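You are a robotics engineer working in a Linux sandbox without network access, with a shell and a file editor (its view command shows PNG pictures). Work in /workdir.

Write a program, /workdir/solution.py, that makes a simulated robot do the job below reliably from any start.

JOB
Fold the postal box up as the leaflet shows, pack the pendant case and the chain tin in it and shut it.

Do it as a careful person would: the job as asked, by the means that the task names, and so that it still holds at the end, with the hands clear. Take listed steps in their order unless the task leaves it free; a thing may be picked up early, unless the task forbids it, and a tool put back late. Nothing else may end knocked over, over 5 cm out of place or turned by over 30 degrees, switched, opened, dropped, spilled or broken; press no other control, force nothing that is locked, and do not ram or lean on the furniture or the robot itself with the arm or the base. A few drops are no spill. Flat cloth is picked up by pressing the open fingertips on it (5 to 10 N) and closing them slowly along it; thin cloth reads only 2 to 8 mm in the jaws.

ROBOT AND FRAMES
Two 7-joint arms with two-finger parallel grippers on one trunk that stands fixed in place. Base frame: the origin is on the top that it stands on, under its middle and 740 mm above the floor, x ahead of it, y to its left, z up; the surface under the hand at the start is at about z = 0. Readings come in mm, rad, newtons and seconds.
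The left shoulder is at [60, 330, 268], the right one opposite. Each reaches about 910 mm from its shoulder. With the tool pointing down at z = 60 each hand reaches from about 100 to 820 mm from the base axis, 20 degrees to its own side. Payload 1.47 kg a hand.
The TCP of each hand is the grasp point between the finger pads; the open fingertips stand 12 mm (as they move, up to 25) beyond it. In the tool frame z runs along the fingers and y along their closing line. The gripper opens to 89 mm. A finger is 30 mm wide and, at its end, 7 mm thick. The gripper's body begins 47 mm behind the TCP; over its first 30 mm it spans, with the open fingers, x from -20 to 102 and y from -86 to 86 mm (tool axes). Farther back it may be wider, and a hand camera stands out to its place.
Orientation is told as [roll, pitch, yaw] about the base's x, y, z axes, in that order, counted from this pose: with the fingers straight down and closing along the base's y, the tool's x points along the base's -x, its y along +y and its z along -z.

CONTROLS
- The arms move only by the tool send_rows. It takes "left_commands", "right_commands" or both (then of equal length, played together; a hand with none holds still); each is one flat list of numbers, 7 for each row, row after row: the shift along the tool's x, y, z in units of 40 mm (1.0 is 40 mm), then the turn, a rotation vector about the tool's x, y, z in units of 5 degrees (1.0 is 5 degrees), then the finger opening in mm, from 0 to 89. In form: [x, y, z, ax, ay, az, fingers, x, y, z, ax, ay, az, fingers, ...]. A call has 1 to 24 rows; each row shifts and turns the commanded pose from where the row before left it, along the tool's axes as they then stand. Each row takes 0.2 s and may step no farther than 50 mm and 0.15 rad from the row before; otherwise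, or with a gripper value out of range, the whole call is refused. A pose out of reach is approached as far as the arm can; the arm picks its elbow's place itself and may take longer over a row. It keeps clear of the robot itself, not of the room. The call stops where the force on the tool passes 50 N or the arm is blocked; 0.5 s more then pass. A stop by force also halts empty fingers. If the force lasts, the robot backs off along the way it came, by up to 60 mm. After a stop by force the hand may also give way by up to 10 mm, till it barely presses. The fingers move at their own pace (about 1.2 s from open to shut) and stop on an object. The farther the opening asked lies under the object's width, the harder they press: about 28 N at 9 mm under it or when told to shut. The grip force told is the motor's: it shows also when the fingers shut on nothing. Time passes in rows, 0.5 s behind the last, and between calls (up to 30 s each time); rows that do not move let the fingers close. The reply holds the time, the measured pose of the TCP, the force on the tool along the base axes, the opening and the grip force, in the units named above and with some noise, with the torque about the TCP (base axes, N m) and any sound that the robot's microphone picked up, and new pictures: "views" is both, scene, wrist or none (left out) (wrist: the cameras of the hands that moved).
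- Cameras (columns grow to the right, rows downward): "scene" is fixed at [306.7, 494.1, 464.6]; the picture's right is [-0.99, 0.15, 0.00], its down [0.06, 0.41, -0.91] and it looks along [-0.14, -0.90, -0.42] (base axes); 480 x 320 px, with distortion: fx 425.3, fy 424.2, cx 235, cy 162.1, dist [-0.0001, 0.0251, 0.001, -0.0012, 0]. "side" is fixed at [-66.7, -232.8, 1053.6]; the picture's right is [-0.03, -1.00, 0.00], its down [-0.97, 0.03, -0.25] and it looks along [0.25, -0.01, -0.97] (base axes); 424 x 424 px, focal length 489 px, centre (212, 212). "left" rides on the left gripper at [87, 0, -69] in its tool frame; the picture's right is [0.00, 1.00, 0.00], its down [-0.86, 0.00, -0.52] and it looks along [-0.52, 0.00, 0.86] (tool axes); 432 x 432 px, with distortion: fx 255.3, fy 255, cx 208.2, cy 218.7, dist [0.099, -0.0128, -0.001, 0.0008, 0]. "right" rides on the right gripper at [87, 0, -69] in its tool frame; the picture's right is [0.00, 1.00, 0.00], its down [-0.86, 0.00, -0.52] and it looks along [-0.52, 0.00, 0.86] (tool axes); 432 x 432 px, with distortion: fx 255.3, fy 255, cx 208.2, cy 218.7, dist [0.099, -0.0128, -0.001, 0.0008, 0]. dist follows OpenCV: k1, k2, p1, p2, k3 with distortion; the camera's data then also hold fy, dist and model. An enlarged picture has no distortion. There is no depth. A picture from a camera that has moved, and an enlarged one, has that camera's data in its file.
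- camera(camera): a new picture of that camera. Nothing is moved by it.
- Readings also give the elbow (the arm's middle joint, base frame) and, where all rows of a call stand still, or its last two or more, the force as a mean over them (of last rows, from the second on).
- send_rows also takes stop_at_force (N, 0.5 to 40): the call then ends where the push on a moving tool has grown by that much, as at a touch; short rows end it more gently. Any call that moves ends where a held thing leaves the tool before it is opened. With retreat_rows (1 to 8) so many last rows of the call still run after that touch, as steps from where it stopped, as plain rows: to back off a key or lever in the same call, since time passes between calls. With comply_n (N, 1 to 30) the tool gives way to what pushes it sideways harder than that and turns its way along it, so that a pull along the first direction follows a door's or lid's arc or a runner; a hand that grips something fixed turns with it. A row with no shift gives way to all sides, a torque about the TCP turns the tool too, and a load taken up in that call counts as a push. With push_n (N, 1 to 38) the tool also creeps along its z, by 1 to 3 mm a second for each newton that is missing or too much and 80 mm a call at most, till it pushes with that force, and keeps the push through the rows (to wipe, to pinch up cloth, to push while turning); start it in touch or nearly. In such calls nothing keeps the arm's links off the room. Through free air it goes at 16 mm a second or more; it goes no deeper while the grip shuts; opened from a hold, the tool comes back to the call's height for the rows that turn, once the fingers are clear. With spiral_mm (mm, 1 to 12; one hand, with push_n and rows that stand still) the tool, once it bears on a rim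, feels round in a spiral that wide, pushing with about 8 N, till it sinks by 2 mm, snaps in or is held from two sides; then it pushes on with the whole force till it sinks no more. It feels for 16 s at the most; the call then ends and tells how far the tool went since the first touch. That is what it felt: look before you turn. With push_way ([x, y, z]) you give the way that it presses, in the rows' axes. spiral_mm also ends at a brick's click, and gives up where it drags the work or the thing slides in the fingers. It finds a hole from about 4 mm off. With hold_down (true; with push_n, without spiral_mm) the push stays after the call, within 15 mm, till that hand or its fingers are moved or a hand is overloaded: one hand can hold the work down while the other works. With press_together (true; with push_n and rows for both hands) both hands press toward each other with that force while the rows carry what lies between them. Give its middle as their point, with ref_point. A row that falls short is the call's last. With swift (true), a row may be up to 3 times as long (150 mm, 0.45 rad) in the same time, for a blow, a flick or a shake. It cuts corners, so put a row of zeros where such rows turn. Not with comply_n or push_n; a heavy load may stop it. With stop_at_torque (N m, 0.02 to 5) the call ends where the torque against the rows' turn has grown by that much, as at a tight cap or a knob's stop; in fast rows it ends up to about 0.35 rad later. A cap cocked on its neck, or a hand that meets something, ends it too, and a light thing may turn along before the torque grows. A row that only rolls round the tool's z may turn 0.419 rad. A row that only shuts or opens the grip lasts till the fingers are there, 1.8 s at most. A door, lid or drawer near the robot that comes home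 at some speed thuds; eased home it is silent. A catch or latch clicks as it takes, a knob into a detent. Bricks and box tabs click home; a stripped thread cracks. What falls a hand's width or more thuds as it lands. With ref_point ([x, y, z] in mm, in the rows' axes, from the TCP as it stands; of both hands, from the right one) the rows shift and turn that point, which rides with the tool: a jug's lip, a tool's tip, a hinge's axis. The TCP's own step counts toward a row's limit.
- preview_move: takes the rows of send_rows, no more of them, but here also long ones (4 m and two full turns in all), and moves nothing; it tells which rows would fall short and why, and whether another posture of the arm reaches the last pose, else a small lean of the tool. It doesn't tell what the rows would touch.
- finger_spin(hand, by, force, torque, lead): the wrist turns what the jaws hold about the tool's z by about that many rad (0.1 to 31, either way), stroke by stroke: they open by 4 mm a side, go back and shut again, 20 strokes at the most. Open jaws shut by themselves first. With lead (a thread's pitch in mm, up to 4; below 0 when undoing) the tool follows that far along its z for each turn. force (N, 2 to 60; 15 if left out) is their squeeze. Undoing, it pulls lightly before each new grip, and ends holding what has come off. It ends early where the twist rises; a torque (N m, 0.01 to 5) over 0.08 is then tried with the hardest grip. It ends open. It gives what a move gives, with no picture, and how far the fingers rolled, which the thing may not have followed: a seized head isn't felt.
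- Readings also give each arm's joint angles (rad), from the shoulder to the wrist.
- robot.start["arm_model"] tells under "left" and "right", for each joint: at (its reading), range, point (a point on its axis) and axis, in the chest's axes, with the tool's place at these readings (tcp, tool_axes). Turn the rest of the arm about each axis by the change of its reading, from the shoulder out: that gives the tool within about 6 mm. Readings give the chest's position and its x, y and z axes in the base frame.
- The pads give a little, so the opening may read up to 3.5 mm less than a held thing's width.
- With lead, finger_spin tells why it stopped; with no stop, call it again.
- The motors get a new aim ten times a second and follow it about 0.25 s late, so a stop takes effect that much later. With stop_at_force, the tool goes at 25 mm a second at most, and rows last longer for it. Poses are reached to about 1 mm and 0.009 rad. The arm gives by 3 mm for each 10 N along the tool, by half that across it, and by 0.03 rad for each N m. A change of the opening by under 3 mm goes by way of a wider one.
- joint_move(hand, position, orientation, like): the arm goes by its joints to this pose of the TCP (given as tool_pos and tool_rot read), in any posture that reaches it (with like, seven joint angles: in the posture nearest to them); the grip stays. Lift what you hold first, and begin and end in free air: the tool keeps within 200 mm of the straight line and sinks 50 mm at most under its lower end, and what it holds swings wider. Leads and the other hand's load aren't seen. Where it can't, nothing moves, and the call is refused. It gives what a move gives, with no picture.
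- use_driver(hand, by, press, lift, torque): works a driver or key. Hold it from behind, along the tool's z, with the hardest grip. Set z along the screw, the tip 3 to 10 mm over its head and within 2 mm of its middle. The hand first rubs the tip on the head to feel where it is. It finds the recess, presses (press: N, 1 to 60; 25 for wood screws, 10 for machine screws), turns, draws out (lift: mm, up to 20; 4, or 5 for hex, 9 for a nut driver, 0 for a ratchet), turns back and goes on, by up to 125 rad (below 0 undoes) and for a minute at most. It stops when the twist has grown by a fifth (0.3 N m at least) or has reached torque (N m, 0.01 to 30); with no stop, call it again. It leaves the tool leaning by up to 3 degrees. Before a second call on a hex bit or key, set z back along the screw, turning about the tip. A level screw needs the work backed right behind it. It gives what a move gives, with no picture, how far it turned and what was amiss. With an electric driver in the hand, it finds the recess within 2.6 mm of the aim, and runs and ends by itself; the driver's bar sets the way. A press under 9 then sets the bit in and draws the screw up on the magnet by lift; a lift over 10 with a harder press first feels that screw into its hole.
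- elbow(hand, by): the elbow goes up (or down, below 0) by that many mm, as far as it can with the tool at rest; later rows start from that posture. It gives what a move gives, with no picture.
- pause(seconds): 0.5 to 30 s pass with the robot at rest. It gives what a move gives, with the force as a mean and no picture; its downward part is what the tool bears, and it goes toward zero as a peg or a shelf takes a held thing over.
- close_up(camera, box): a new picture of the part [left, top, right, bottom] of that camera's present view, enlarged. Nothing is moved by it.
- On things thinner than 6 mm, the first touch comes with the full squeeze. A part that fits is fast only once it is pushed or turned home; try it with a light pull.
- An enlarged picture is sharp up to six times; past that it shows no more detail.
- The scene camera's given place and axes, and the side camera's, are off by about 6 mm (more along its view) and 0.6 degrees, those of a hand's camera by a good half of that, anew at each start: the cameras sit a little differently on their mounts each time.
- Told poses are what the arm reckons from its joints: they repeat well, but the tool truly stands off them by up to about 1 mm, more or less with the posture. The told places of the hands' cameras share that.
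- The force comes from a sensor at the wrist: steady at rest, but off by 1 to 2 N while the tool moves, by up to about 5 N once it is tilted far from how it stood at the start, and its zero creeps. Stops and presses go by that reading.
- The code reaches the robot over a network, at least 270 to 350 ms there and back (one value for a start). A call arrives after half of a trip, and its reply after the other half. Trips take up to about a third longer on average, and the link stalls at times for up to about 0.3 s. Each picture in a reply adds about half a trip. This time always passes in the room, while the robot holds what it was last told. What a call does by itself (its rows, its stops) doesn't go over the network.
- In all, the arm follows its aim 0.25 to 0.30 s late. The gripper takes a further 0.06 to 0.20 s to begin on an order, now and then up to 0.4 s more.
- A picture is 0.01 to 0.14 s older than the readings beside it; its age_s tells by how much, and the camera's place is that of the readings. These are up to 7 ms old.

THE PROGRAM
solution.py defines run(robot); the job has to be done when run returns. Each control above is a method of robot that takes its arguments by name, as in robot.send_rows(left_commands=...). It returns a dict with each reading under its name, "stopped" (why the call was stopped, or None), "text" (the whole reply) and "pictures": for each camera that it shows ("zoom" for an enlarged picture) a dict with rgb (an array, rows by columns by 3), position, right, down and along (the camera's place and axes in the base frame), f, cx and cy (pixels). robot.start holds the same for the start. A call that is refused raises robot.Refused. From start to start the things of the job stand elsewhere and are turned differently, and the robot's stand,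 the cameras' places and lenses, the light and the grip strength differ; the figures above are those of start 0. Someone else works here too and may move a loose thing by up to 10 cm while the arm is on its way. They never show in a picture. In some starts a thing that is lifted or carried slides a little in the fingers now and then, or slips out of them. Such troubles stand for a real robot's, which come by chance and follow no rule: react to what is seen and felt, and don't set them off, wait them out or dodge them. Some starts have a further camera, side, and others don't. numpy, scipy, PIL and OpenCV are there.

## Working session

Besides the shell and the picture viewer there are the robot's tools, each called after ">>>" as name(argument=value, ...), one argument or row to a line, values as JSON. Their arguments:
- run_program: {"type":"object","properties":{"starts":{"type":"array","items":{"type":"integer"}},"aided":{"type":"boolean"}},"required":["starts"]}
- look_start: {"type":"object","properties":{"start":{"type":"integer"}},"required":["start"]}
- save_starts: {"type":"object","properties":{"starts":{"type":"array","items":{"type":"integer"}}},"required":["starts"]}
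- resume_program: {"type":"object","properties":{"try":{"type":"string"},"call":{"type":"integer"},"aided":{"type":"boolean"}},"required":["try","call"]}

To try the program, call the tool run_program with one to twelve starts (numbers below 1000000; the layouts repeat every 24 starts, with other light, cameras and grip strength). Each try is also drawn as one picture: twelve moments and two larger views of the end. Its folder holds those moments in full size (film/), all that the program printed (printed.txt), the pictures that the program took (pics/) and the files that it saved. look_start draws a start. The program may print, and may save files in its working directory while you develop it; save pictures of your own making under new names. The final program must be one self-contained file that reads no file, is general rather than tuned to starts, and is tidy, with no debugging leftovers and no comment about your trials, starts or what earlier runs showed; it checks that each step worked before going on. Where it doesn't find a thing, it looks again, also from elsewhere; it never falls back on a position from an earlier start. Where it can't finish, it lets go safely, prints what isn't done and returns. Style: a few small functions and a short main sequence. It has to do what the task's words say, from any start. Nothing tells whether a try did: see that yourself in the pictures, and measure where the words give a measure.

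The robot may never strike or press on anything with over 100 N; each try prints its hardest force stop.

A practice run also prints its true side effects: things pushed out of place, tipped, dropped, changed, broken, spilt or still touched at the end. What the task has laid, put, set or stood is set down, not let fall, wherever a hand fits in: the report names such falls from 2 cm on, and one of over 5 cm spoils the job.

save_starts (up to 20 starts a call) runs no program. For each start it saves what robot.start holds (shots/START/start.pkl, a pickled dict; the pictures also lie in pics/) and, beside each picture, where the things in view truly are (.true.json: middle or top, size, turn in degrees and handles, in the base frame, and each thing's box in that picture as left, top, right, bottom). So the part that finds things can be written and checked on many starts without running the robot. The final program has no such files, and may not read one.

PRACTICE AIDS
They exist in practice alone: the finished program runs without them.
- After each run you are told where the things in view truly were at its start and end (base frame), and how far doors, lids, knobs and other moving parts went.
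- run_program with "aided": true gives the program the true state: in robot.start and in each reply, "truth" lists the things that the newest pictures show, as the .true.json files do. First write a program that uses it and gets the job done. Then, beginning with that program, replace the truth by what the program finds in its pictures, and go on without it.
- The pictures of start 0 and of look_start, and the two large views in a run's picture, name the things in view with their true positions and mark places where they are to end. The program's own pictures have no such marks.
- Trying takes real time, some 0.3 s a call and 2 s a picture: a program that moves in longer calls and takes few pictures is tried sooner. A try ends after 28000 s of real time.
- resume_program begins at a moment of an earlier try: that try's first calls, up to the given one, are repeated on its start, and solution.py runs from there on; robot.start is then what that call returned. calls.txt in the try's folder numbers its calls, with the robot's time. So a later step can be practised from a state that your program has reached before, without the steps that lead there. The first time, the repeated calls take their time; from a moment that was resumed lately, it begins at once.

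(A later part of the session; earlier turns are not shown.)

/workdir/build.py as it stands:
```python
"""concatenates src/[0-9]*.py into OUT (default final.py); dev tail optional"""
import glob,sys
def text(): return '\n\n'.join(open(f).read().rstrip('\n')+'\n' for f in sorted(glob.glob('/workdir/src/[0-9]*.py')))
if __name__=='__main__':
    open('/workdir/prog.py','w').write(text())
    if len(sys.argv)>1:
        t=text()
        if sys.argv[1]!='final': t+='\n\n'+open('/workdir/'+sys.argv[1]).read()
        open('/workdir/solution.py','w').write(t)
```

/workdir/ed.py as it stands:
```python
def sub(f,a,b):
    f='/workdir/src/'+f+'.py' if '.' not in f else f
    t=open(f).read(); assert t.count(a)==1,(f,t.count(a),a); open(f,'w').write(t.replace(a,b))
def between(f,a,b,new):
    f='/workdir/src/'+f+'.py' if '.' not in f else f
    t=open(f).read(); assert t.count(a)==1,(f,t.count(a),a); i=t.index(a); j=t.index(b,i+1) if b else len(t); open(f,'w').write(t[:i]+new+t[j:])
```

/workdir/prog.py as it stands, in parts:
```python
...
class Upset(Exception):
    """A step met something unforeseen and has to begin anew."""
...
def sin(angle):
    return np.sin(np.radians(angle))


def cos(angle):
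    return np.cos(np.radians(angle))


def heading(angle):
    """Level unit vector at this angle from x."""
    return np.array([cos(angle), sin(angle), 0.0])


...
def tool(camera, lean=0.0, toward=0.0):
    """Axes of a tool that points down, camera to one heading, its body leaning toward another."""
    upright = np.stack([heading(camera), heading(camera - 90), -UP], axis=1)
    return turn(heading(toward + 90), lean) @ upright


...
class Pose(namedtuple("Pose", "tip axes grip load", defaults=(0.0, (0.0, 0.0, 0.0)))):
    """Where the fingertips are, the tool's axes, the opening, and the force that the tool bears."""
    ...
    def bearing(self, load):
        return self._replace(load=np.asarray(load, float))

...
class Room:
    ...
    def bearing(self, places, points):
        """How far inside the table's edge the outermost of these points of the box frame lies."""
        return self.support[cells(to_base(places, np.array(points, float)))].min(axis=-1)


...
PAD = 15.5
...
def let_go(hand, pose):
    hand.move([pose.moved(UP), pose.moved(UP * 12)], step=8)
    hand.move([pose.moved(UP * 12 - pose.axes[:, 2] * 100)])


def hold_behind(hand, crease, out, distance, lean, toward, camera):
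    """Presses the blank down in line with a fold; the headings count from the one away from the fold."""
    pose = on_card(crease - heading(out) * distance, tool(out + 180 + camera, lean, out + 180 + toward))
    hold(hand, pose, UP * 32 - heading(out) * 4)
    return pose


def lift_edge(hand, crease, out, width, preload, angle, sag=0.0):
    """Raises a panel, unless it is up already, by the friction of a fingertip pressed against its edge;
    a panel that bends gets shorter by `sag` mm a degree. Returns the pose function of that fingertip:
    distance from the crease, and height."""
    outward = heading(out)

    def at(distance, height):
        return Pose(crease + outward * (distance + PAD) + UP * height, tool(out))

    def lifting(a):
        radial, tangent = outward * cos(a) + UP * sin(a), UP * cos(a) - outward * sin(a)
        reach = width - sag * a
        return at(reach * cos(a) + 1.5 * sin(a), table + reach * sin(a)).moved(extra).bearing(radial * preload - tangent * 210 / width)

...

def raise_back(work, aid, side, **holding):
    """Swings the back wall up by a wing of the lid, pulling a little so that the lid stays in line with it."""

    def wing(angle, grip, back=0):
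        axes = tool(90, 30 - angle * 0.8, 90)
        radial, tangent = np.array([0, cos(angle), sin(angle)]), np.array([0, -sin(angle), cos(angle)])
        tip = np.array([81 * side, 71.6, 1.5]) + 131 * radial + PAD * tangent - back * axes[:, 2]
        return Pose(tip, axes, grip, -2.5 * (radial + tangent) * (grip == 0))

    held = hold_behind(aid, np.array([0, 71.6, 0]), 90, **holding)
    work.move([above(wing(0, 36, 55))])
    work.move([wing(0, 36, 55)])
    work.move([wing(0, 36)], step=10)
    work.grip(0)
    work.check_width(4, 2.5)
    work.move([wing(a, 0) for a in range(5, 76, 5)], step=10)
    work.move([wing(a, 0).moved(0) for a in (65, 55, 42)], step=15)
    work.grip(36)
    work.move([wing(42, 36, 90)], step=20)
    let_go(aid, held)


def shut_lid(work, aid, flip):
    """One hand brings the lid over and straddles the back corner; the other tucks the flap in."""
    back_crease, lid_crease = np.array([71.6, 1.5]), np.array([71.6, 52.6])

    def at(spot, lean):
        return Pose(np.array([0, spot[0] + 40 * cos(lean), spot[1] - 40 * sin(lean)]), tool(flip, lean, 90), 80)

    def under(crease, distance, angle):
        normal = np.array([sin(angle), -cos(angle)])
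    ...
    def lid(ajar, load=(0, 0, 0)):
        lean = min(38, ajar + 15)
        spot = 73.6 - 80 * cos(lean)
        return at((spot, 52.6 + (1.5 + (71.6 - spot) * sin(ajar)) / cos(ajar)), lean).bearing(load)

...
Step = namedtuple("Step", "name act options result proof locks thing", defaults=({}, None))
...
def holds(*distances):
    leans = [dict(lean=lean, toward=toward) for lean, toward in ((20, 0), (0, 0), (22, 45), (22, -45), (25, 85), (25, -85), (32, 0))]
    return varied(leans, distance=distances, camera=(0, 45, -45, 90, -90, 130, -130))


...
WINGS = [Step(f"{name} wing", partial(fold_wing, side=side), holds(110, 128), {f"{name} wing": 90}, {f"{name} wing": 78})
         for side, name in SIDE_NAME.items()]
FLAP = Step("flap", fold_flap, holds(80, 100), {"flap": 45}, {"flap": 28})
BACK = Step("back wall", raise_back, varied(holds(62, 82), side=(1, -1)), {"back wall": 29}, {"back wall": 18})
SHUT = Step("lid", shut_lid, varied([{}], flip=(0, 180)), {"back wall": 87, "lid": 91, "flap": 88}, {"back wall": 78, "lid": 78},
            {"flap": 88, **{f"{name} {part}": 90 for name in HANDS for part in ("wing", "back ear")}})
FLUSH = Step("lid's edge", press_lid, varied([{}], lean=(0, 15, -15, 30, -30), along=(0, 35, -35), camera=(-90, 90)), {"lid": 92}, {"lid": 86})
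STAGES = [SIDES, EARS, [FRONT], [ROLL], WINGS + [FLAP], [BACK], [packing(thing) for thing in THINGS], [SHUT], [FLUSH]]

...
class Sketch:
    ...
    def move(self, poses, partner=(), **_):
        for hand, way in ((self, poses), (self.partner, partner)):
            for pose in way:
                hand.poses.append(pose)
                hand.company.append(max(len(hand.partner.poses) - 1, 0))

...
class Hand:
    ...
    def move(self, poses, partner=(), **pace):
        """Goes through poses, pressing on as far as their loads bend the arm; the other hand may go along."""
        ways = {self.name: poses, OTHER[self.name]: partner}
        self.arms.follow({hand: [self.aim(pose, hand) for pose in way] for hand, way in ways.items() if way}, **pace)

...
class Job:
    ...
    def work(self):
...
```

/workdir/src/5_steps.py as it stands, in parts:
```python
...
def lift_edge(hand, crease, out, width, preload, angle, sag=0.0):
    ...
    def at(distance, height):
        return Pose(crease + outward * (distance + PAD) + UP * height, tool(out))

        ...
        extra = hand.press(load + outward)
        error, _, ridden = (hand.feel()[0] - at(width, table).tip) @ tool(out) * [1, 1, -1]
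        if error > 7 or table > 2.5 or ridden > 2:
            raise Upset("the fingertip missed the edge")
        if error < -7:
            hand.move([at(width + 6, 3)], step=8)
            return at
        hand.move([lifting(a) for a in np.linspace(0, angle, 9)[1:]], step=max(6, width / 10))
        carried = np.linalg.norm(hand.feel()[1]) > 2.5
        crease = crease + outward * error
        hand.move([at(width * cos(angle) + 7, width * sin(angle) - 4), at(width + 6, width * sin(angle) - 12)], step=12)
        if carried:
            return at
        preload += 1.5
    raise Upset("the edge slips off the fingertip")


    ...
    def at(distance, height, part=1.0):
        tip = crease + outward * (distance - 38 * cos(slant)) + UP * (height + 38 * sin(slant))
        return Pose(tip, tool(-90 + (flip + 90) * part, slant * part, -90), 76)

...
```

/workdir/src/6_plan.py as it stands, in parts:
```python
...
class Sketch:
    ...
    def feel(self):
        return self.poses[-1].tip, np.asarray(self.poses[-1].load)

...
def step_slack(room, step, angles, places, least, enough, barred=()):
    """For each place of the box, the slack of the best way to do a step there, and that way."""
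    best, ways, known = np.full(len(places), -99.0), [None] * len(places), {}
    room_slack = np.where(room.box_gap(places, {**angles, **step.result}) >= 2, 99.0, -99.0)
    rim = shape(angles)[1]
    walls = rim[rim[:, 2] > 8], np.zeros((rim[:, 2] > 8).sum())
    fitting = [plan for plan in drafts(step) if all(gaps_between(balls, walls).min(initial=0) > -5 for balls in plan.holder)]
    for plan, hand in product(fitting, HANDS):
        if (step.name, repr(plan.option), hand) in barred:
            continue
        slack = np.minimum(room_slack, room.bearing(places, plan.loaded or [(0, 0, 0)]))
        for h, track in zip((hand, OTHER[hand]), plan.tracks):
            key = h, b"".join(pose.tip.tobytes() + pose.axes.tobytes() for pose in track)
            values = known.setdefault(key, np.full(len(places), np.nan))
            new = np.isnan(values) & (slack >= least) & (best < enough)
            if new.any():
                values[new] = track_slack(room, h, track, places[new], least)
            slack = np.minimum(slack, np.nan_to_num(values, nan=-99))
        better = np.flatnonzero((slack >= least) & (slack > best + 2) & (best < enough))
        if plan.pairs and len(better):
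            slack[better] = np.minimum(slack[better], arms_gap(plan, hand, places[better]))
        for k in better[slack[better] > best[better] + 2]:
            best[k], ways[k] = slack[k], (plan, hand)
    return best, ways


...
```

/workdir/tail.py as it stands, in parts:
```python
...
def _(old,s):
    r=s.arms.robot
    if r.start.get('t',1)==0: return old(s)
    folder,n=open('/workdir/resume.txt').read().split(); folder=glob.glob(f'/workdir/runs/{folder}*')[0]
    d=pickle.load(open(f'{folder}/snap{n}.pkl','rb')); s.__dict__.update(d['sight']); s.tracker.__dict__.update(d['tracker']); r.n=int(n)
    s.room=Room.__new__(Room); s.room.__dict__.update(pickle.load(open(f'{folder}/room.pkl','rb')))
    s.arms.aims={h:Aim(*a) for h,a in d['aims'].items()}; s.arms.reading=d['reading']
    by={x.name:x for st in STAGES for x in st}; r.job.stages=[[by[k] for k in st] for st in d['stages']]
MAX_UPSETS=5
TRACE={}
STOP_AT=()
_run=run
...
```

```bash
cd /workdir; cat > e1.py <<'E'
from ed import *
sub('src/6_plan.py',"slack = np.minimum(room_slack, room.bearing(places, plan.loaded or [(0, 0, 0)]))","slack = np.minimum(room_slack, room.bearing(places, plan.loaded or [(0, 0, 0)]) - 24)")
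sub('src/5_steps.py',"""        carried = np.linalg.norm(hand.feel()[1]) > 2.5
""","""        force = hand.feel()[1]
        if force @ outward > preload + 4.5:
            raise Upset("the panel does not bend at its crease")
        carried = np.linalg.norm(force) > 2.5
""")
E
python3 e1.py; python3 build.py tail.py; W=200 ./lg.sh 039_start26 | tail -40; cat dry2.py | head -80
```

```text
#12 t20 SPOT (pendant case, ([108., 500., 3.]), [105.0, 505.0, 19.0], 99.0) (chain tin, ([200., 512., 0.]), [197.0, 519.0, 18.0], 99.0) last [200. 512. 0.]
#16 t56 ACT drag right pose: ([-65., 0., 3.]), places: ([-35.4, -27.3, 0. ])
#27 t72 ACT drag right pose: ([-65., 0., 3.]), places: ([-13.8, -5.5, 0. ])
#42 t93 ACT fold_side side: -1 right lean: 25, toward: -85, distance: 130, camera: 0, along: -35
#63 t137 LOOK 2 ok [178.3 132. 112.4] err [-2.6 -1.2 -0.2] 186 7 ls=91/92 lfe=-33/-31 lbe=-32/-31
#67 t162 ACT slide right pose: ([-86.5, 0. , 30. ]), places: ([-168.1, -38. , 337.6])
#81 t186 ACT fold_side side: 1 left lean: 22, toward: 45, distance: 108, camera: 0, along: 0
#101 t228 LOOK 2 ok [275.8 -11.1 450. ] err [-2.4 -0.2 -0.2] 177 22 rs=95/91 rfe=-25/-30 rbe=-35/-30
#106 t242 ACT fold_ear side: -1, end: 1 left lean: 25, camera: 30
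#122 t271 LOOK 2 ok [277.7 -15. 449.1] err [-3.2 -1.6 -0.6] 172 15 lbe=85/84
#128 t284 ACT fold_ear side: 1, end: 1 right lean: 25, camera: -30
#144 t314 LOOK 2 ok [278.6 -6.5 450.9] err [ 2.8 -1.8 0.8] 106 8 rbe=85/85
#149 t322 ACT fold_ear side: -1, end: -1 left lean: 15, camera: 0
#165 t350 LOOK 2 FAIL [282.5 -11.2 450.5] err [nan nan nan] lfe=-33/85
#171 t358 LOOK 2 ok [277.8 -9.8 451.1] err [ 1.3 -1.9 0.5] 119 14 lfe=85/85
#177 t374 ACT fold_ear side: 1, end: -1 right lean: 15, camera: -60
#193 t403 LOOK 2 ok [277.7 -13. 450.7] err [-1.3 -1.7 0. ] 64 1 rfe=85/85
#197 t420 ACT slide right pose: ([-86.5, 0. , 30. ]), places: ([-59.3, 41.3, 7.9])
#212 t447 ACT raise_front left lean: 27, camera: 0, flip: 0, slant: 35
#234 t487 LOOK 2 ok [235.9 -73.3 458.1] err [-0.5 -0.9 -0.2] 104 10 fw=49/41 wt=0/16 iw=0/1
#239 t494 ACT roll_front left lean: 35, camera: 0, flip: 0
#266 t546 LOOK 2 ok [238.8 -68.3 457.7] err [ 1.2 -3.6 -0.2] 87 2 fw=92/90 wt=90/93 iw=90/86
#270 t577 ACT slide right pose: ([-86.5, 0. , 30. ]), places: ([225.4, 9.4, 104.8])
#285 t606 ACT fold_wing side: -1 left lean: 22, toward: -45, distance: 128, camera: 0
#305 t641 LOOK 2 ok [204.3 147.2 561.8] err [-3.2 2. -1.1] 95 7 lw=40/97
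#311 t649 LOOK 2 ok [202.3 145.9 562.4] err [-0.8 2.5 -0.3] 159 4 lw=90/nan
#316 t662 ACT fold_flap right lean: 22, toward: -45, distance: 80, camera: 0
#334 t690 LOOK 2 ok [202.6 145.9 562.6] err [-1.1 2.5 -0.3] 96 5 flap=45/45
#339 t702 ACT fold_wing side: 1 left lean: 32, toward: 0, distance: 110, camera: 0
#358 t737 LOOK 2 FAIL [201.3 148.5 563. ] err [nan nan nan] rw=0/-58
#364 t746 LOOK 2 FAIL [201.3 148.5 563. ] err [nan nan nan] rw=0/nan
#369 t752 LOOK 4 FAIL [201.3 148.5 563. ] err [nan nan nan] rw=0/nan
#374 t760 LOOK 6 FAIL [201.3 148.5 563. ] err [nan nan nan] rw=0/nan
#379 t767 LOOK 8 FAIL [201.3 148.5 563. ] err [nan nan nan] rw=0/nan
#385 t775 LOOK 10 FAIL [201.3 148.5 563. ] err [nan nan nan] rw=0/-58
#385 t775 !! Failure the box is not to be seen
#388 t775 END [ 219.8 159.1 -160.2] right back ear: 84.3, left wing: 96.5, right wing: -58.3, right side: 89.9, flap: 44.5, lid: 0.4, back wall: -0.4, left back ear: 84.2, right front ear: 89.6, wall 
"""dev: whole program on a kinematic stand-in with drawn pictures. usage: dry2.py LAYOUT..."""
import sys,io,time,traceback,contextlib
from t_room import *
import prog
np.set_printoptions(precision=0,suppress=True)
class Fake:
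    class Refused(Exception): pass
    def __init__(s,n):
        log=survey(n); s.start=log[0]; s.old=[(k,p) for k,p,r in pics(log[1:]) if k in HANDS]; T=tru(log)
        s.col={c:table_colour([p for k,p in s.old if k==c]) for c in HANDS}
        s.place=boxpose(T); s.angles={}; s.r=dict(s.start); s.t=0; s.n=0; s.worst=[]; s.job=None; s.ctx=''
        b=T['order board']; s.board=np.r_[b['centre'][:2],b['yaw']]; s.things={t.name:np.r_[T[t.name]['centre'][:2],b['yaw']] for t in THINGS}
        s.p={h:[np.array(s.r[h+'_tool_pos']),Rotation.from_euler('xyz',s.r[h+'_tool_rot']).as_matrix()@TOOL_DOWN,s.r[h+'_opening'],np.array(s.r[h+'_joint angles'])] for h in HANDS}
    def out(s):
        r=dict(stopped=None,t=s.t); s.n+=1
        for h,(p,R,g,q) in s.p.items():
            r.update({h+'_tool_pos':p,h+'_tool_rot':Rotation.from_matrix(R@TOOL_DOWN).as_euler('xyz'),h+'_opening':g,h+'_force':np.zeros(3),h+'_joint angles':q})
        return r
    def chk(s,kind):
        B={h:body(h,s.p[h][3],s.p[h][2]) for h in HANDS}; g=gaps_between(*B.values()).min(); s.worst.append((g,'arms',kind,s.ctx))
        if s.job.sight.room and 'case' not in s.ctx and 'tin' not in s.ctx:
            for h in HANDS: s.worst.append((s.job.sight.room.arm_gap(h,B[h]),'room',kind,s.ctx))
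        if kind=='jm':
            box=to_base(s.place,box_points(s.angles))
            for h in HANDS: s.worst.append((gaps_between(B[h],(box,np.zeros(len(box)))).min(),'box',kind,s.ctx))
    def send_rows(s,left_commands=None,right_commands=None,**kw):
        rows={h:np.reshape(c,(-1,7)) for h,c in(('left',left_commands),('right',right_commands)) if c}
        n={len(c) for c in rows.values()}; assert len(n)==1; n=n.pop(); s.t+=.2*n+.9
        for i in range(n):
            for h,c in rows.items():
                w=c[i]; p,R,g,q=s.p[h]; assert n<=24 and np.linalg.norm(w[:3])*40<=50 and np.radians(np.linalg.norm(w[3:6])*5)<=.15 and 0<=w[6]<=89
                p,R=p+R@w[:3]*40,R@Rotation.from_rotvec(np.radians(w[3:6]*5)).as_matrix(); g=max(w[6],50) if s.job.arms.carrier==h else w[6]
                q,sp=solve(h,Pose(p+R[:,2]*tip_length(g),R,g)); s.worst.append((sp*250,'reach','rows',s.ctx)); s.p[h]=[p,R,g,q]
            s.chk('rows')
        return s.out()
    def joint_move(s,hand,position,orientation,like):
        q0=s.p[hand][3]; s.t+=1.7+1.05*abs(like-q0).max()
        for q in np.linspace(q0,like,25): s.p[hand][3]=q; s.chk('jm')
        s.p[hand][:2]=np.array(position),Rotation.from_euler('xyz',orientation).as_matrix()@TOOL_DOWN
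        return s.out()
    def pause(s,seconds): s.t+=seconds; return s.out()
    def camera(s,camera):
        s.t+=.6; s.n+=1
        for i,(k,p) in enumerate(s.old):
            if k==camera: return dict(pictures={k:s.old.pop(i)[1]})
        p,R=s.p[camera][:2]; c=s.col[camera]
        pic=dict(position=p+R@[87,0,-69],right=R[:,1],down=R@unit(np.array([-.86,0,-.52])),along=R@unit(np.array([-.52,0,.86])),f=255,cx=216,cy=216)
        colour=lambda r,b,l:tuple(float(x) for x in np.minimum(np.exp(np.array([c[0]+r,0,c[1]+b])+np.log(90)+l),255))
        im=np.zeros((432,432,3),np.uint8); im[:]=colour(0,0,0); A=np.stack([pic[k] for k in('right','down','along')],1)
        def poly(P,col):
            L=(P-pic['position'])@A; cv2.fillPoly(im,[np.round((L[:,:2]/np.maximum(L[:,2:],10)*255+216)*16).astype(np.int32)],col,cv2.LINE_AA,4)
        poly(to_base(s.board,BOARD),colour(.32,-.19,.3))
        for P in shape(s.angles)[0]: poly(to_base(s.place,P),colour(.2,-.04,.7))
        for t in THINGS:
            if t.name in s.things: poly(to_base(s.things[t.name],t.outline*1.06+UP*t.level),colour(.14,.12,-.4) if t.slot>0 else colour(.16,.03,.8))
        return dict(pictures={camera:dict(pic,rgb=im)})
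prog.compliance=lambda h,q:np.zeros((3,3)); Hand.press=lambda s,l:np.zeros(3); Hand.check_width=Hand.check_support=lambda s,*a:None; Hand.feel=lambda s,f=Hand.feel:(f(s)[0],np.array([0,0,3.]))
_act,_do=Job.act,Job.do
def act(j,a,option,hand,place):
    f=j.arms.robot; name=getattr(a,'func',a).__name__; f.log.append(f'{name[:5]}' if name in('slide','drag','nudge') else ''); _act(j,a,option,hand,place)
    if a in (slide,drag):
        d=option['places'][-1]*(1 if a is slide else .7); f.place=np.r_[to_base(f.place,np.array([[d[0],d[1],0]]))[0,:2],f.place[2]+d[2]]; f.log[-1]=f"{name[0].upper()}{hand[0]}"
    elif name=='nudge':
        d=option["places"][-1]*[1,1,.85]; f.place=np.r_[to_base(f.place,np.array([[d[0],d[1],0]]))[0,:2],f.place[2]+d[2]]; f.log[-1]=f"N{hand[0]}"
    elif a is pick_up: f.things.pop(f.step.name)
    else: f.angles.update(f.step.result); f.log.append(''.join(w[0] for w in f.step.name.split())+':'+hand[0]+(f'@{f.place}' if f.place is not f.last else '')); f.last=f.place
def do(j,step,*a): j.arms.robot.step=step; j.arms.robot.ctx=step.name; _do(j,step,*a); j.arms.robot.ctx='after '+step.name.split()[0]
Job.act,Job.do=act,do
_init=Job.__init__
def init(j,robot): _init(j,robot); robot.job=j
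Job.__init__=init
def one(n):
    f=Fake(n); f.log=[]; f.last=None; t=time.time(); o=io.StringIO()
    with contextlib.redirect_stdout(o):
        try: prog.run(f)
        except Exception: print(traceback.format_exc()[-900:])
    w={}
    for g,*k in sorted(f.worst,key=lambda x:x[0]):
        if g<6: w.setdefault((k[0],k[1]),(round(g),k[2]))
    txt=list(dict.fromkeys(l[:110] for l in o.getvalue().splitlines())) if 'Traceback' not in o.getvalue() else o.getvalue().splitlines()
```

```bash
cd /workdir; cat > e1.py <<'E'
from ed import *
between('src/5_steps.py',"        force = hand.feel()[1]\n","        preload += 1.5\n","""        force = hand.feel()[1]
        crease = crease + outward * error
        hand.move([at(width * cos(angle) + 7, width * sin(angle) - 4), at(width + 6, width * sin(angle) - 12)], step=12)
        if force @ outward > preload + 4.5:
            raise Upset("the panel does not bend at its crease")
        if np.linalg.norm(force) > 2.5:
            return at
""")
E
cat ed.py; python3 e1.py; sed -n 68,84p src/5_steps.py; for f in runs/038_* runs/039_*; do awk '/ACT raise_front/{p=1;n=0} p&&/ se /{n++; if(n>=7&&n<=11) print}' $f/log.txt | cut -c1-170 | head -5; echo; done | head -60
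```

```text
def sub(f,a,b):
    f='/workdir/src/'+f+'.py' if '.' not in f else f
    t=open(f).read(); assert t.count(a)==1,(f,t.count(a),a); open(f,'w').write(t.replace(a,b))
def between(f,a,b,new):
    f='/workdir/src/'+f+'.py' if '.' not in f else f
    t=open(f).read(); assert t.count(a)==1,(f,t.count(a),a); i=t.index(a); j=t.index(b,i+1) if b else len(t); open(f,'w').write(t[:i]+new+t[j:])
            hand.move([at(width + 6, 3)], step=8)
            return at
        hand.move([lifting(a) for a in np.linspace(0, angle, 9)[1:]], step=max(6, width / 10))
        force = hand.feel()[1]
        crease = crease + outward * error
        hand.move([at(width * cos(angle) + 7, width * sin(angle) - 4), at(width + 6, width * sin(angle) - 12)], step=12)
        if force @ outward > preload + 4.5:
            raise Upset("the panel does not bend at its crease")
        if np.linalg.norm(force) > 2.5:
            return at
        preload += 1.5
    raise Upset("the edge slips off the fingertip")


def stand_up(hand, crease, out, width):
    """Lifts a short panel, gets under it and pushes it upright."""
    at, outward = lift_edge(hand, crease, out, width, 11, 38), heading(out)
#257 t499    se l [   2.  -200.8   -3.5] F[-0.8  0.   0. ] g0.0 e1 r [-0.3 35.9 10.6] F[ 0.2  4.5 29.5] g0.0 e12  
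#258 t501    se l [   0.3 -193.8   -6.6] F[-0.9 -7.5 -0.3] g0.0 e6 r [-0.3 35.8 10.6] F[ 0.2  4.4 29.5] g0.0 e12  
#259 t502    se l [   0.3 -193.9   -7. ] F[ -1.6 -10.1  -0.1] g0.0 e8 r [-0.3 35.9 10.6] F[ 0.1  4.5 29.5] g0.0 e12  
#260 t503    se l [   0.3 -193.8   -8.4] F[-2.1 -9.   0.1] g0.0 e7 r [-0.3 35.9 10.6] F[ 0.1  4.6 29.5] g0.0 e12  
#261 t504    se l [   0.5 -193.5   -9.7] F[ -2.8 -10.5  -0.3] g0.0 e8 r [-0.3 36.  10.6] F[ 0.1  4.8 29.4] g0.0 e12  

#209 t421    se l [-0.  35.9 10.5] F[-0.2  2.9 33.2] g0.0 e13 r [  -0.1 -203.3   -0.4] F[-1. -1.  5.] g0.0 e3  
#210 t423    se l [-0.1 35.8 10.5] F[ 0.2  3.  33.4] g0.0 e13 r [  -0.4 -193.8   -0.3] F[ 0.9 -6.   3.1] g0.0 e4  
#211 t424    se l [-0.1 35.8 10.5] F[-0.   3.  33.2] g0.0 e13 r [  -0.4 -193.7   -0.2] F[ 0.6 -8.7  1.5] g0.0 e6  
#212 t427    se l [-0.  35.9 10.5] F[ 0.1  3.1 33.3] g0.0 e13 r [  -0.2 -162.7   71.1] F[-0.1 -5.5  2.4] g0.0 e3  
#213 t429    se l [-0.  35.9 10.5] F[ 0.1  3.4 32.8] g0.0 e13 r [  -0.3 -199.8   60.1] F[-0.  -0.4 -0.3] g0.0 e0  

#280 t515    se l [   0.6 -202.    -0.2] F[ 0.7 -0.2  3.7] g0.0 e2 r [-0.1 36.1  9. ] F[-0.3  4.9 31.8] g0.0 e25  
#281 t517    se l [   0.6 -194.5   -0.1] F[ 1.9 -8.1  3.1] g0.0 e6 r [ 0. 36.  9.] F[-0.2  5.1 31.9] g0.0 e25  
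#282 t518    se l [   0.6 -194.6   -0.1] F[-0.2 -8.4  2.1] g0.0 e7 r [-0.1 36.1  9. ] F[-0.2  5.  31.8] g0.0 e25  
#283 t521    se l [   1.7 -162.2   67.6] F[-2.2 -3.6  1.2] g0.0 e3 r [ 0.  36.1  9. ] F[-0.3  5.1 32. ] g0.0 e25  
#284 t523    se l [   0.4 -201.1   60.5] F[-0.3  0.3  0.2] g0.0 e1 r [-0.1 36.1  9. ] F[-0.2  5.1 32. ] g0.0 e25  

#248 t502    se l [-0.  35.9  8.8] F[-0.2  4.6 32. ] g0.0 e12 r [  -0.8 -203.2    0. ] F[-2.  -2.3  6.6] g0.0 e3  
#249 t505    se l [-0.  35.9  8.8] F[-0.2  4.6 31.7] g0.0 e12 r [  -0.2 -193.5    0. ] F[-0.8 -7.7  3.9] g0.0 e3  
#250 t507    se l [-0.  35.9  8.7] F[ 0.   4.6 32. ] g0.0 e12 r [  -0.3 -165.2   69.1] F[-0.2 -6.6  3.3] g0.0 e3  
#251 t509    se l [-0.1 35.9  8.7] F[-0.1  4.7 32.1] g0.0 e12 r [  -0.4 -199.3   60. ] F[-0.2 -0.5  0.3] g0.0 e1  
#252 t513    se l [ 0.1 35.8  8.8] F[-0.2  4.5 31.5] g0.0 e12 r [   0.6 -158.3   81.6] F[-0.6 -0.3  0.5] g75.7 e1  

#240 t504    se l [   1.  -201.7   -3.1] F[-0.1 -0.1 -0.3] g0.0 e0 r [-0.2 35.3  8.8] F[-0.4  4.3 31.1] g0.0 e12  
#241 t507    se l [   1.2 -195.6   -5.4] F[ 0.1 -8.9 -0.4] g0.0 e7 r [-0.2 35.3  8.8] F[-0.1  4.1 31.2] g0.0 e12  
#242 t508    se l [   1.2 -195.5   -5.9] F[ -1.  -10.1  -0.3] g0.0 e8 r [-0.2 35.3  8.8] F[-0.3  4.2 31.3] g0.0 e12  
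#243 t509    se l [   1.2 -195.4   -7.3] F[ -0.9 -10.   -0.2] g0.0 e8 r [-0.2 35.4  8.8] F[-0.3  4.1 31.1] g0.0 e12  
#244 t510    se l [   1.1 -195.3   -7.9] F[ -0.9 -10.   -0.2] g0.0 e8 r [-0.2 35.4  8.8] F[-0.1  4.1 31.3] g0.0 e12  

#189 t380    se l [   0.6 -202.1    0. ] F[0.7 0.3 4.2] g0.0 e3 r [-0.5 35.9  8.8] F[-0.4  5.1 31.5] g0.0 e25  
#190 t382    se l [   0.5 -196.4    0.3] F[  0.8 -11.    0.3] g0.0 e8 r [-0.5 35.9  8.8] F[-0.3  5.  31.4] g0.0 e25  
#191 t383    se l [   0.4 -196.3    0.3] F[-1.  -8.5  2.8] g0.0 e7 r [-0.4 36.   8.8] F[-0.5  5.1 31.4] g0.0 e25  
#192 t386    se l [   1.3 -163.7   67.3] F[-2.  -3.5  0.6] g0.0 e3 r [-0.4 36.   8.8] F[-0.2  5.2 30.8] g0.0 e25  
#193 t388    se l [   0.2 -203.    59.5] F[-0.2  0.3 -0.3] g0.0 e1 r [-0.4 36.   8.8] F[-0.8  5.4 31.2] g0.0 e25  

#215 t433    se l [   1.2 -202.    -0.8] F[ 0.9 -1.   4. ] g0.0 e2 r [-0.1 36.  11.3] F[ 0.7  3.3 30.5] g0.0 e20  
#216 t435    se l [   0.3 -194.7   -0.5] F[-0.3 -7.3  3.6] g0.0 e2 r [-0.1 36.  11.3] F[ 0.5  3.4 30.2] g0.0 e20  
#217 t437    se l [   0.6 -165.4   68.7] F[-0.8 -5.1  2. ] g0.0 e1 r [ 0.  36.  11.3] F[ 0.8  3.5 30.4] g0.0 e20  
#218 t439    se l [   0.6 -200.8   59.5] F[-0.5 -0.3 -0.1] g0.0 e1 r [ 0.  36.  11.3] F[ 0.8  3.3 30.4] g0.0 e20  
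#219 t443    se l [  -0.1 -158.2   81.7] F[-0.9 -1.2 -0.4] g75.6 e0 r [ 0.  36.  11.3] F[ 0.1  2.8 29.7] g0.0 e20  

#200 t410    se l [-0.4 35.5 10.8] F[-0.6  3.1 31.3] g0.0 e12 r [  -0.6 -203.1   -0.4] F[-1.9 -1.9  5.4] g0.0 e3  
#201 t412    se l [-0.4 35.5 10.8] F[-0.5  3.  31.3] g0.0 e12 r [  -1.  -192.4    0. ] F[-0.1 -5.6  3.2] g0.0 e3  
#202 t413    se l [-0.4 35.5 10.8] F[-0.5  3.  31.4] g0.0 e12 r [  -1.  -192.4    0.1] F[-0.3 -9.5  3.2] g0.0 e6  
#203 t416    se l [-0.3 35.6 10.8] F[-0.5  3.2 31.4] g0.0 e12 r [  -1.  -162.5   70.5] F[-0.4 -5.3  2. ] g0.0 e3  
#204 t418    se l [-0.3 35.6 10.8] F[-0.5  3.  31.4] g0.0 e12 r [  -0.9 -198.7   59.6] F[-0.2 -0.4  0.1] g0.0 e1  

#187 t367    se l [   0.8 -201.3   -0.2] F[0.9 3.  6.6] g0.0 e2 r [ 0.2 35.9 11.1] F[ 1.   2.3 33.8] g0.0 e23  
#188 t369    se l [   0.1 -196.7    0.3] F[ -0.8 -11.4   1.3] g0.0 e8 r [ 0.2 35.9 11.1] F[ 1.   2.3 33.9] g0.0 e23  
#189 t370    se l [   0.1 -196.6    0.2] F[  1.2 -11.2   1.8] g0.0 e7 r [ 0.3 36.  11.1] F[ 0.9  2.2 33.8] g0.0 e23  
#190 t371    se l [   0.1 -196.6    0.2] F[-0.1 -9.4  2.3] g0.0 e6 r [ 0.3 36.  11.1] F[ 0.9  2.3 33.8] g0.0 e23  
#191 t374    se l [  -0.4 -166.    68. ] F[-1.6 -5.1  2.1] g0.0 e3 r [ 0.3 36.  11. ] F[ 1.1  2.3 33.9] g0.0 e22  

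#185 t367    se l [   0.7 -201.7   -0.4] F[0.7 0.4 5.2] g0.0 e2 r [ 0.4 36.4  8.9] F[ 0.2  3.5 33.9] g0.0 e25  
#186 t368    se l [   0.2 -194.    -0.1] F[ 0.6 -8.4  3.2] g0.0 e6 r [ 0.4 36.4  8.9] F[-0.   3.7 33.8] g0.0 e25  
#187 t371    se l [   0.3 -163.3   67.8] F[-1.7 -5.9  2.5] g0.0 e3 r [ 0.3 36.4  8.9] F[-0.1  3.1 33.5] g0.0 e25  
#188 t373    se l [   0.6 -199.9   59.4] F[-0.3 -0.3 -0.3] g0.0 e1 r [ 0.4 36.4  8.9] F[-0.2  3.5 34.5] g0.0 e25  
#189 t377    se l [   0.1 -158.7   81.4] F[-0.3 -0.8 -0.1] g75.6 e0 r [ 0.3 36.3  8.9] F[-0.1  3.3 34.5] g0.0 e25  
```

```bash
cd /workdir; export OMP_NUM_THREADS=1 OPENBLAS_NUM_THREADS=1; (python3 dry2.py 2 20 > o2.txt 2>&1 &) ; (python3 dry2.py 13 12 > o13.txt 2>&1 &) ; ls runs | head -20; ls runs/00[1-5]*/pics | head -40; ls v pics
```

```text
003_start1
004_start7
005_start7
006_start11
007_start11
008_start11
009_start11
010_start11
011_start11
012_start11
013_start11
014_start11
014_start14
014_start8
015_start19
016_start19
017_start19
018_start19
019_start19
020_start19
runs/003_start1/pics:
000_left.json
000_left.png
000_right.json
000_right.png
000_scene.json
000_scene.png
000_side.json
000_side.png
001_zoom.json
001_zoom.png
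002_zoom.json
002_zoom.png
003_zoom.json
003_zoom.png
004_zoom.json
004_zoom.png
005_right.json
005_right.png

runs/004_start7/pics:
000_left.json
000_left.png
000_right.json
000_right.png
000_scene.json
000_scene.png
000_side.json
000_side.png
001_left.json
001_left.png
002_zoom.json
002_zoom.png
003_zoom.json
003_zoom.png
004_zoom.json
004_zoom.png
005_zoom.json
005_zoom.png
006_left.json
pics:

v:
dry.txt
leaf.png
ortho.png
plan.txt
room.png
s.png
scenes0.png
scenes1.png
sides.png
t.png
```

View /workdir/v/leaf.png

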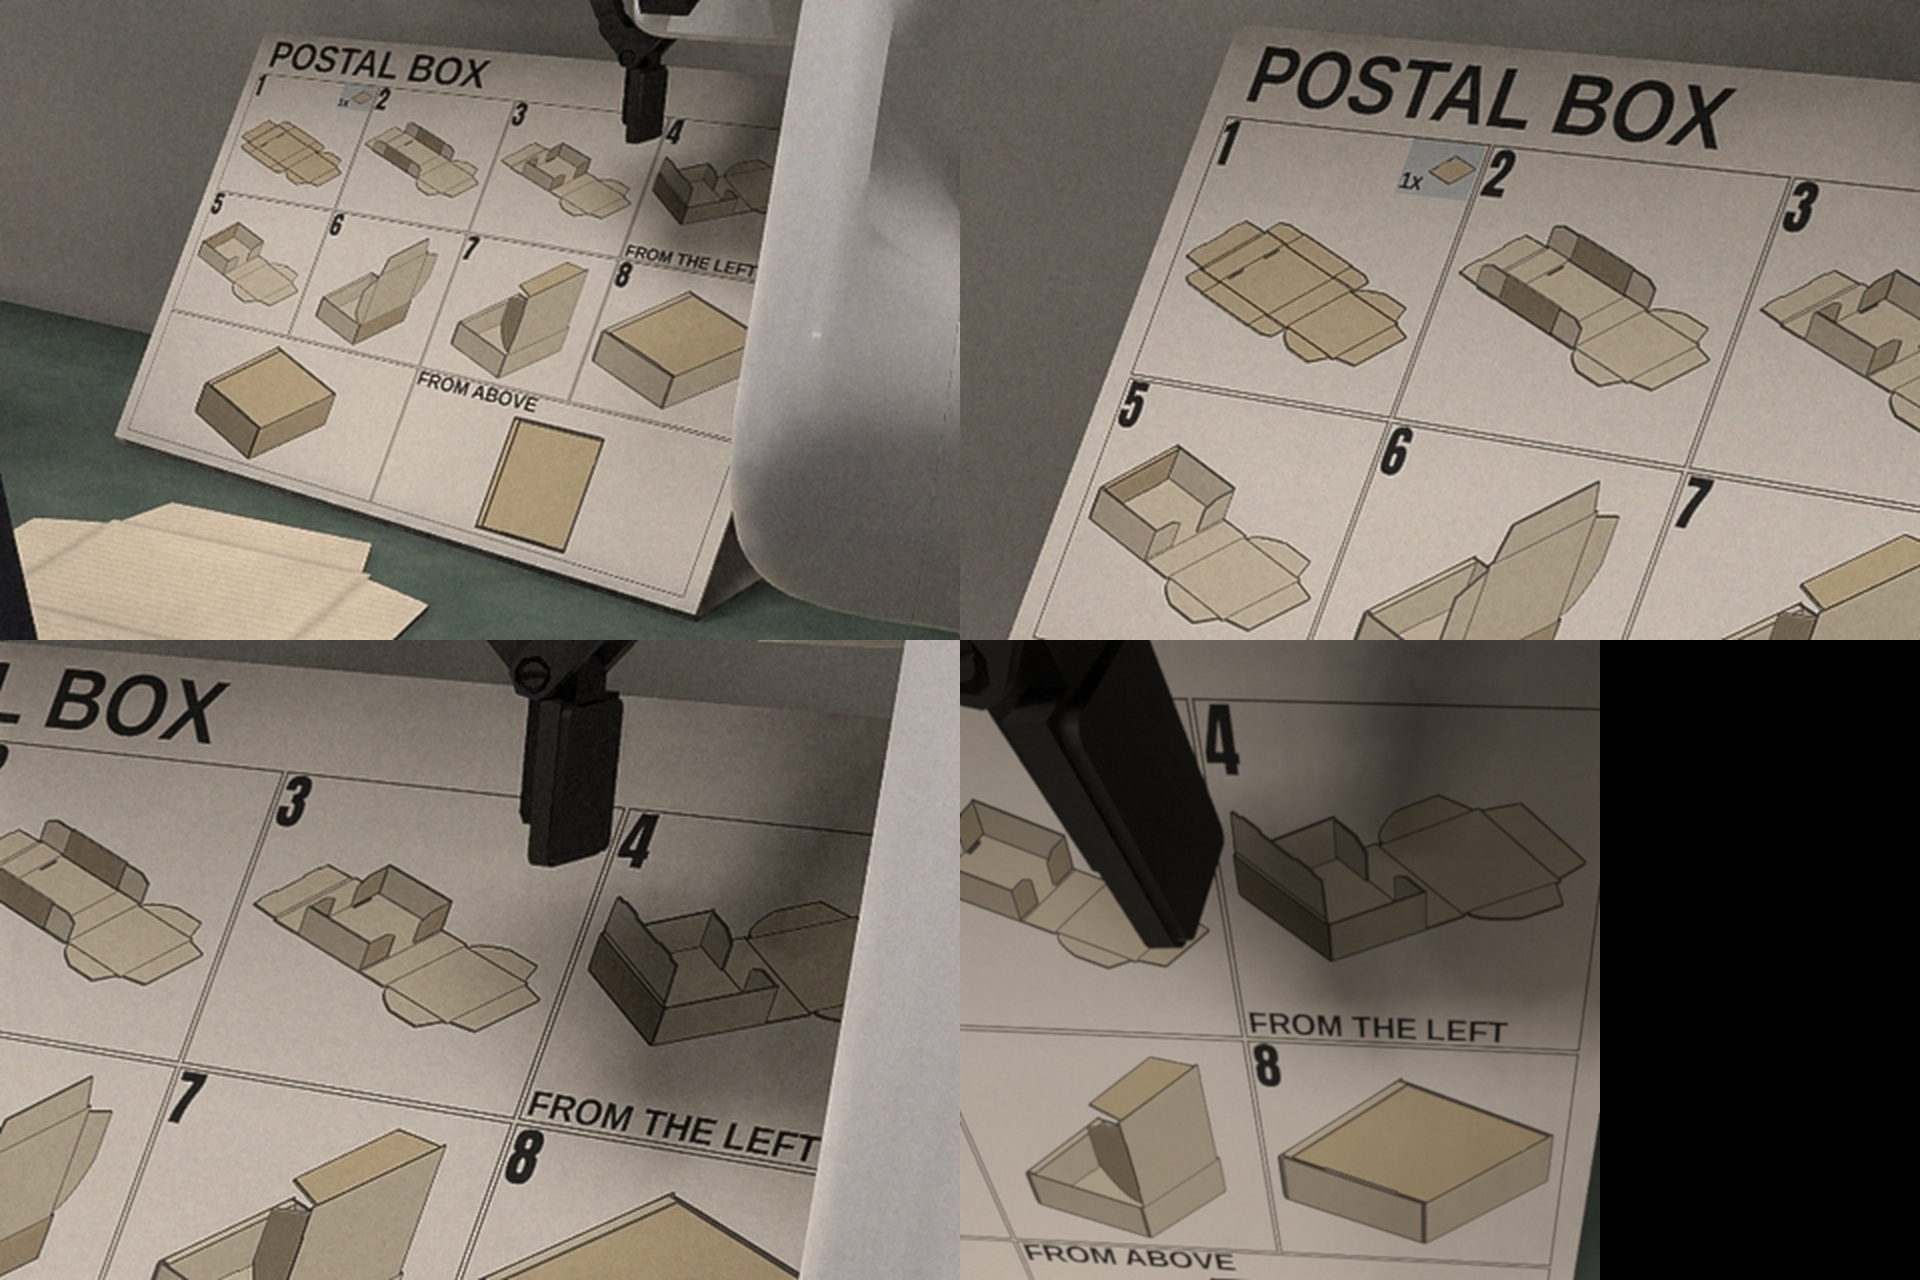

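```bash
cd /workdir; cat o2.txt o13.txt; for s in 4 8 16 22; do grep -n "SNAP\|ACT" runs/038_start$s/log.txt | grep -A6 "SNAP \['right wing'" | head -8 | cut -c1-160; echo; done; sed -n 80,100p dry2.py
```

```text
2: cpu 262 sim 781 calls 430 Dr Dr Sr Sl Sr Sr
20: cpu 232 sim 847 calls 487 Dr Dr Dr Dr Dr Sl Sl Sl Sr Sr Sr
13: cpu 276 sim 738 calls 404 Dr Dr Dr Sr Sr Sr Sr
   giving up, there is no room for the lid; not done: lid, lid's edge
12: cpu 334 sim 784 calls 439 Nl Dr Dr Sr Sr Sr Sr
236:#247 t498 SNAP ['right wing', 'left wing', 'flap']
241:#252 t525 ACT slide {} left {'pose': array([86.5,  0. , 30. ]), 'places': array([ 40.4, 135.8, 285.4])}
252:#264 t552 ACT slide {} left {'pose': array([-86.5,   0. ,  30. ]), 'places': array([-52.7, -86.1, 277.4])}
262:#274 t569 SNAP ['right wing', 'left wing', 'flap']
268:#280 t582 ACT fold_flap {} right {'lean': 22, 'toward': -45, 'distance': 80, 'camera': 0}
285:#298 t611 SNAP ['right wing', 'left wing']
290:#303 t625 ACT fold_wing {'side': 1} right {'lean': 22, 'toward': 45, 'distance': 128, 'camera': 0}
309:#323 t661 SNAP ['left wing']

234:#245 t488 SNAP ['right wing', 'left wing', 'flap']
238:#249 t496 ACT fold_flap {} right {'lean': 22, 'toward': -45, 'distance': 80, 'camera': 0}
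255:#267 t524 SNAP ['right wing', 'left wing']
259:#271 t543 ACT slide {} left {'pose': array([  0. , -68.2,  28. ]), 'places': array([-14.1, 121.2, 329.9])}
268:#280 t557 SNAP ['right wing', 'left wing']
273:#285 t565 ACT fold_wing {'side': -1} right {'lean': 22, 'toward': 45, 'distance': 110, 'camera': 0}
291:#304 t598 SNAP ['right wing']
297:#310 t612 ACT fold_wing {'side': 1} right {'lean': 32, 'toward': 0, 'distance': 110, 'camera': 0}

327:#344 t641 SNAP ['right wing', 'left wing', 'flap']
331:#348 t650 ACT fold_flap {} right {'lean': 22, 'toward': -45, 'distance': 80, 'camera': 0}
348:#366 t679 SNAP ['right wing', 'left wing']
352:#370 t699 ACT slide {} left {'pose': array([  0. , -68.2,  28. ]), 'places': array([ 41.4,  14.7, 329.7])}
361:#379 t712 SNAP ['right wing', 'left wing']
366:#384 t721 ACT fold_wing {'side': -1} right {'lean': 22, 'toward': 45, 'distance': 128, 'camera': 0}
384:#403 t755 SNAP ['right wing']
390:#409 t768 ACT fold_wing {'side': 1} right {'lean': 32, 'toward': 0, 'distance': 110, 'camera': 0}

247:#258 t518 SNAP ['right wing', 'left wing', 'flap']
251:#262 t524 ACT fold_flap {} right {'lean': 20, 'toward': 0, 'distance': 80, 'camera': 0}
268:#280 t553 SNAP ['right wing', 'left wing']
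273:#285 t566 ACT fold_wing {'side': 1} right {'lean': 22, 'toward': 45, 'distance': 128, 'camera': 45}
292:#305 t601 SNAP ['left wing']
297:#310 t620 ACT slide {} left {'pose': array([-86.5,   0. ,  30. ]), 'places': array([ 89.7, 452.5, 172.6])}
308:#321 t644 SNAP ['left wing']
313:#326 t653 ACT fold_wing {'side': -1} right {'lean': 22, 'toward': 45, 'distance': 128, 'camera': 45}

    txt=list(dict.fromkeys(l[:110] for l in o.getvalue().splitlines())) if 'Traceback' not in o.getvalue() else o.getvalue().splitlines()
    return f"{n}: cpu {time.time()-t:.0f} sim {f.t:.0f} calls {f.n} "+' '.join(x for x in f.log if x and ('-v' in sys.argv or ':' not in x)).replace('  ',' ')+(f'\n   tight {w}' if w else '')+''.join('\n   '+l for l in txt)
if __name__=='__main__':
    from multiprocessing import Pool
    with Pool(2) as P:
        for o in P.imap(one,[int(a) for a in sys.argv[1:] if a[0]!='-']): print(o,flush=True)
```

```bash
cd /workdir; cat > e1.py <<'E'
from ed import *
sub('6_plan',"plan.loaded or [(0, 0, 0)]) - 24)","plan.loaded or [(0, 0, 0)]) - 24 * bool(plan.holder))")
E
python3 e1.py; rm -rf src_old; cp -r src src_old; cat > e1.py <<'E'
from ed import *
f='5_steps'
between(f,"def lift_edge(","    outward = heading(out)\n",'''def lift_edge(hand, crease, out, width, preload, angle, sag=0.0, keep=False):
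    """Raises a panel, unless it is up already, by the friction of a fingertip pressed against its edge,
    and lets it go or keeps it up; a panel that bends gets shorter by `sag` mm a degree.
    Returns the pose function of that fingertip: distance from the crease, and height."""
''')
between(f,"        force = hand.feel()[1]\n","        preload += 1.5\n","""        force = hand.feel()[1]
        crease, jammed, carried = crease + outward * error, force @ outward > preload + 4.5, np.linalg.norm(force) > 2.5
        if jammed or not (carried and keep):
            hand.move([at(width * cos(angle) + 7, width * sin(angle) - 4), at(width + 6, width * sin(angle) - 12)], step=12)
        if jammed:
            raise Upset("the panel does not bend at its crease")
        if carried:
            return at
""")
between(f,"def raise_back(","def shut_lid(",'''def raise_back(work, aid, **holding):
    """The far edge is lifted; then the finger leans in under the lid and slides down it to stand the back wall up."""
    crease = np.array([0, 71.6, 0])

    def under(distance, angle, lean):
        axes = tool(90, lean, 90)
        return Pose(crease + [0, distance * cos(angle), distance * sin(angle)] + PAD * axes[:, 0], axes)

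    way = [under(*spot) for spot in ((212, 42, 15), (205, 48, 28), (200, 58, 36), (150, 66, 36), (100, 72, 36), (60, 78, 36))]
    held = hold_behind(aid, crease, 90, **holding)
    lift_edge(work, crease, 90, 226.9, 6, 40, sag=0.05, keep=True)
    for pose in way + [under(50, 86, 30)]: work.move([pose], step=12)
    work.move(way[:0:-1] + [under(215, 33, 20), under(265, 32, 15)], step=16)
    let_go(aid, held)


''')
between(f,"BACK = Step(","SHUT = Step",'''BACK = Step("back wall", raise_back, [way for way in holds(70, 90) if way["lean"]], {"back wall": 32, "lid": 6}, {"back wall": 18})
''')
sub(f,"WINGS + [FLAP], [BACK], ","[BACK], WINGS + [FLAP], ")
sub('tail.py',"r.job.stages=[[by[k] for k in st] for st in d['stages']]","left={k for st in d['stages'] for k in st}; r.job.stages=[z for z in ([x for x in st if x.name in left] for st in STAGES) if z]")
sub('tail.py',"TRACE={}\nSTOP_AT=()","TRACE={'raise_back':('back wall','lid','flap')}\nSTOP_AT=('right wing',)")
E
python3 e1.py; python3 build.py tail.py; echo "038_start8 245" > resume.txt; sed -n 240,250p runs/038_start8/calls.txt | cut -c1-100; ls runs/038_start8/snap245.pkl
```

```text
240 483.5 s send_rows
241 486.3 s send_rows
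242 488.4 s send_rows
243 488.6 s camera
244 489.1 s camera
245 490.4 s camera
246 492.8 s joint_move
247 496.2 s joint_move
248 496.6 s camera
249 497.0 s camera
250 498.3 s send_rows
runs/038_start8/snap245.pkl
```

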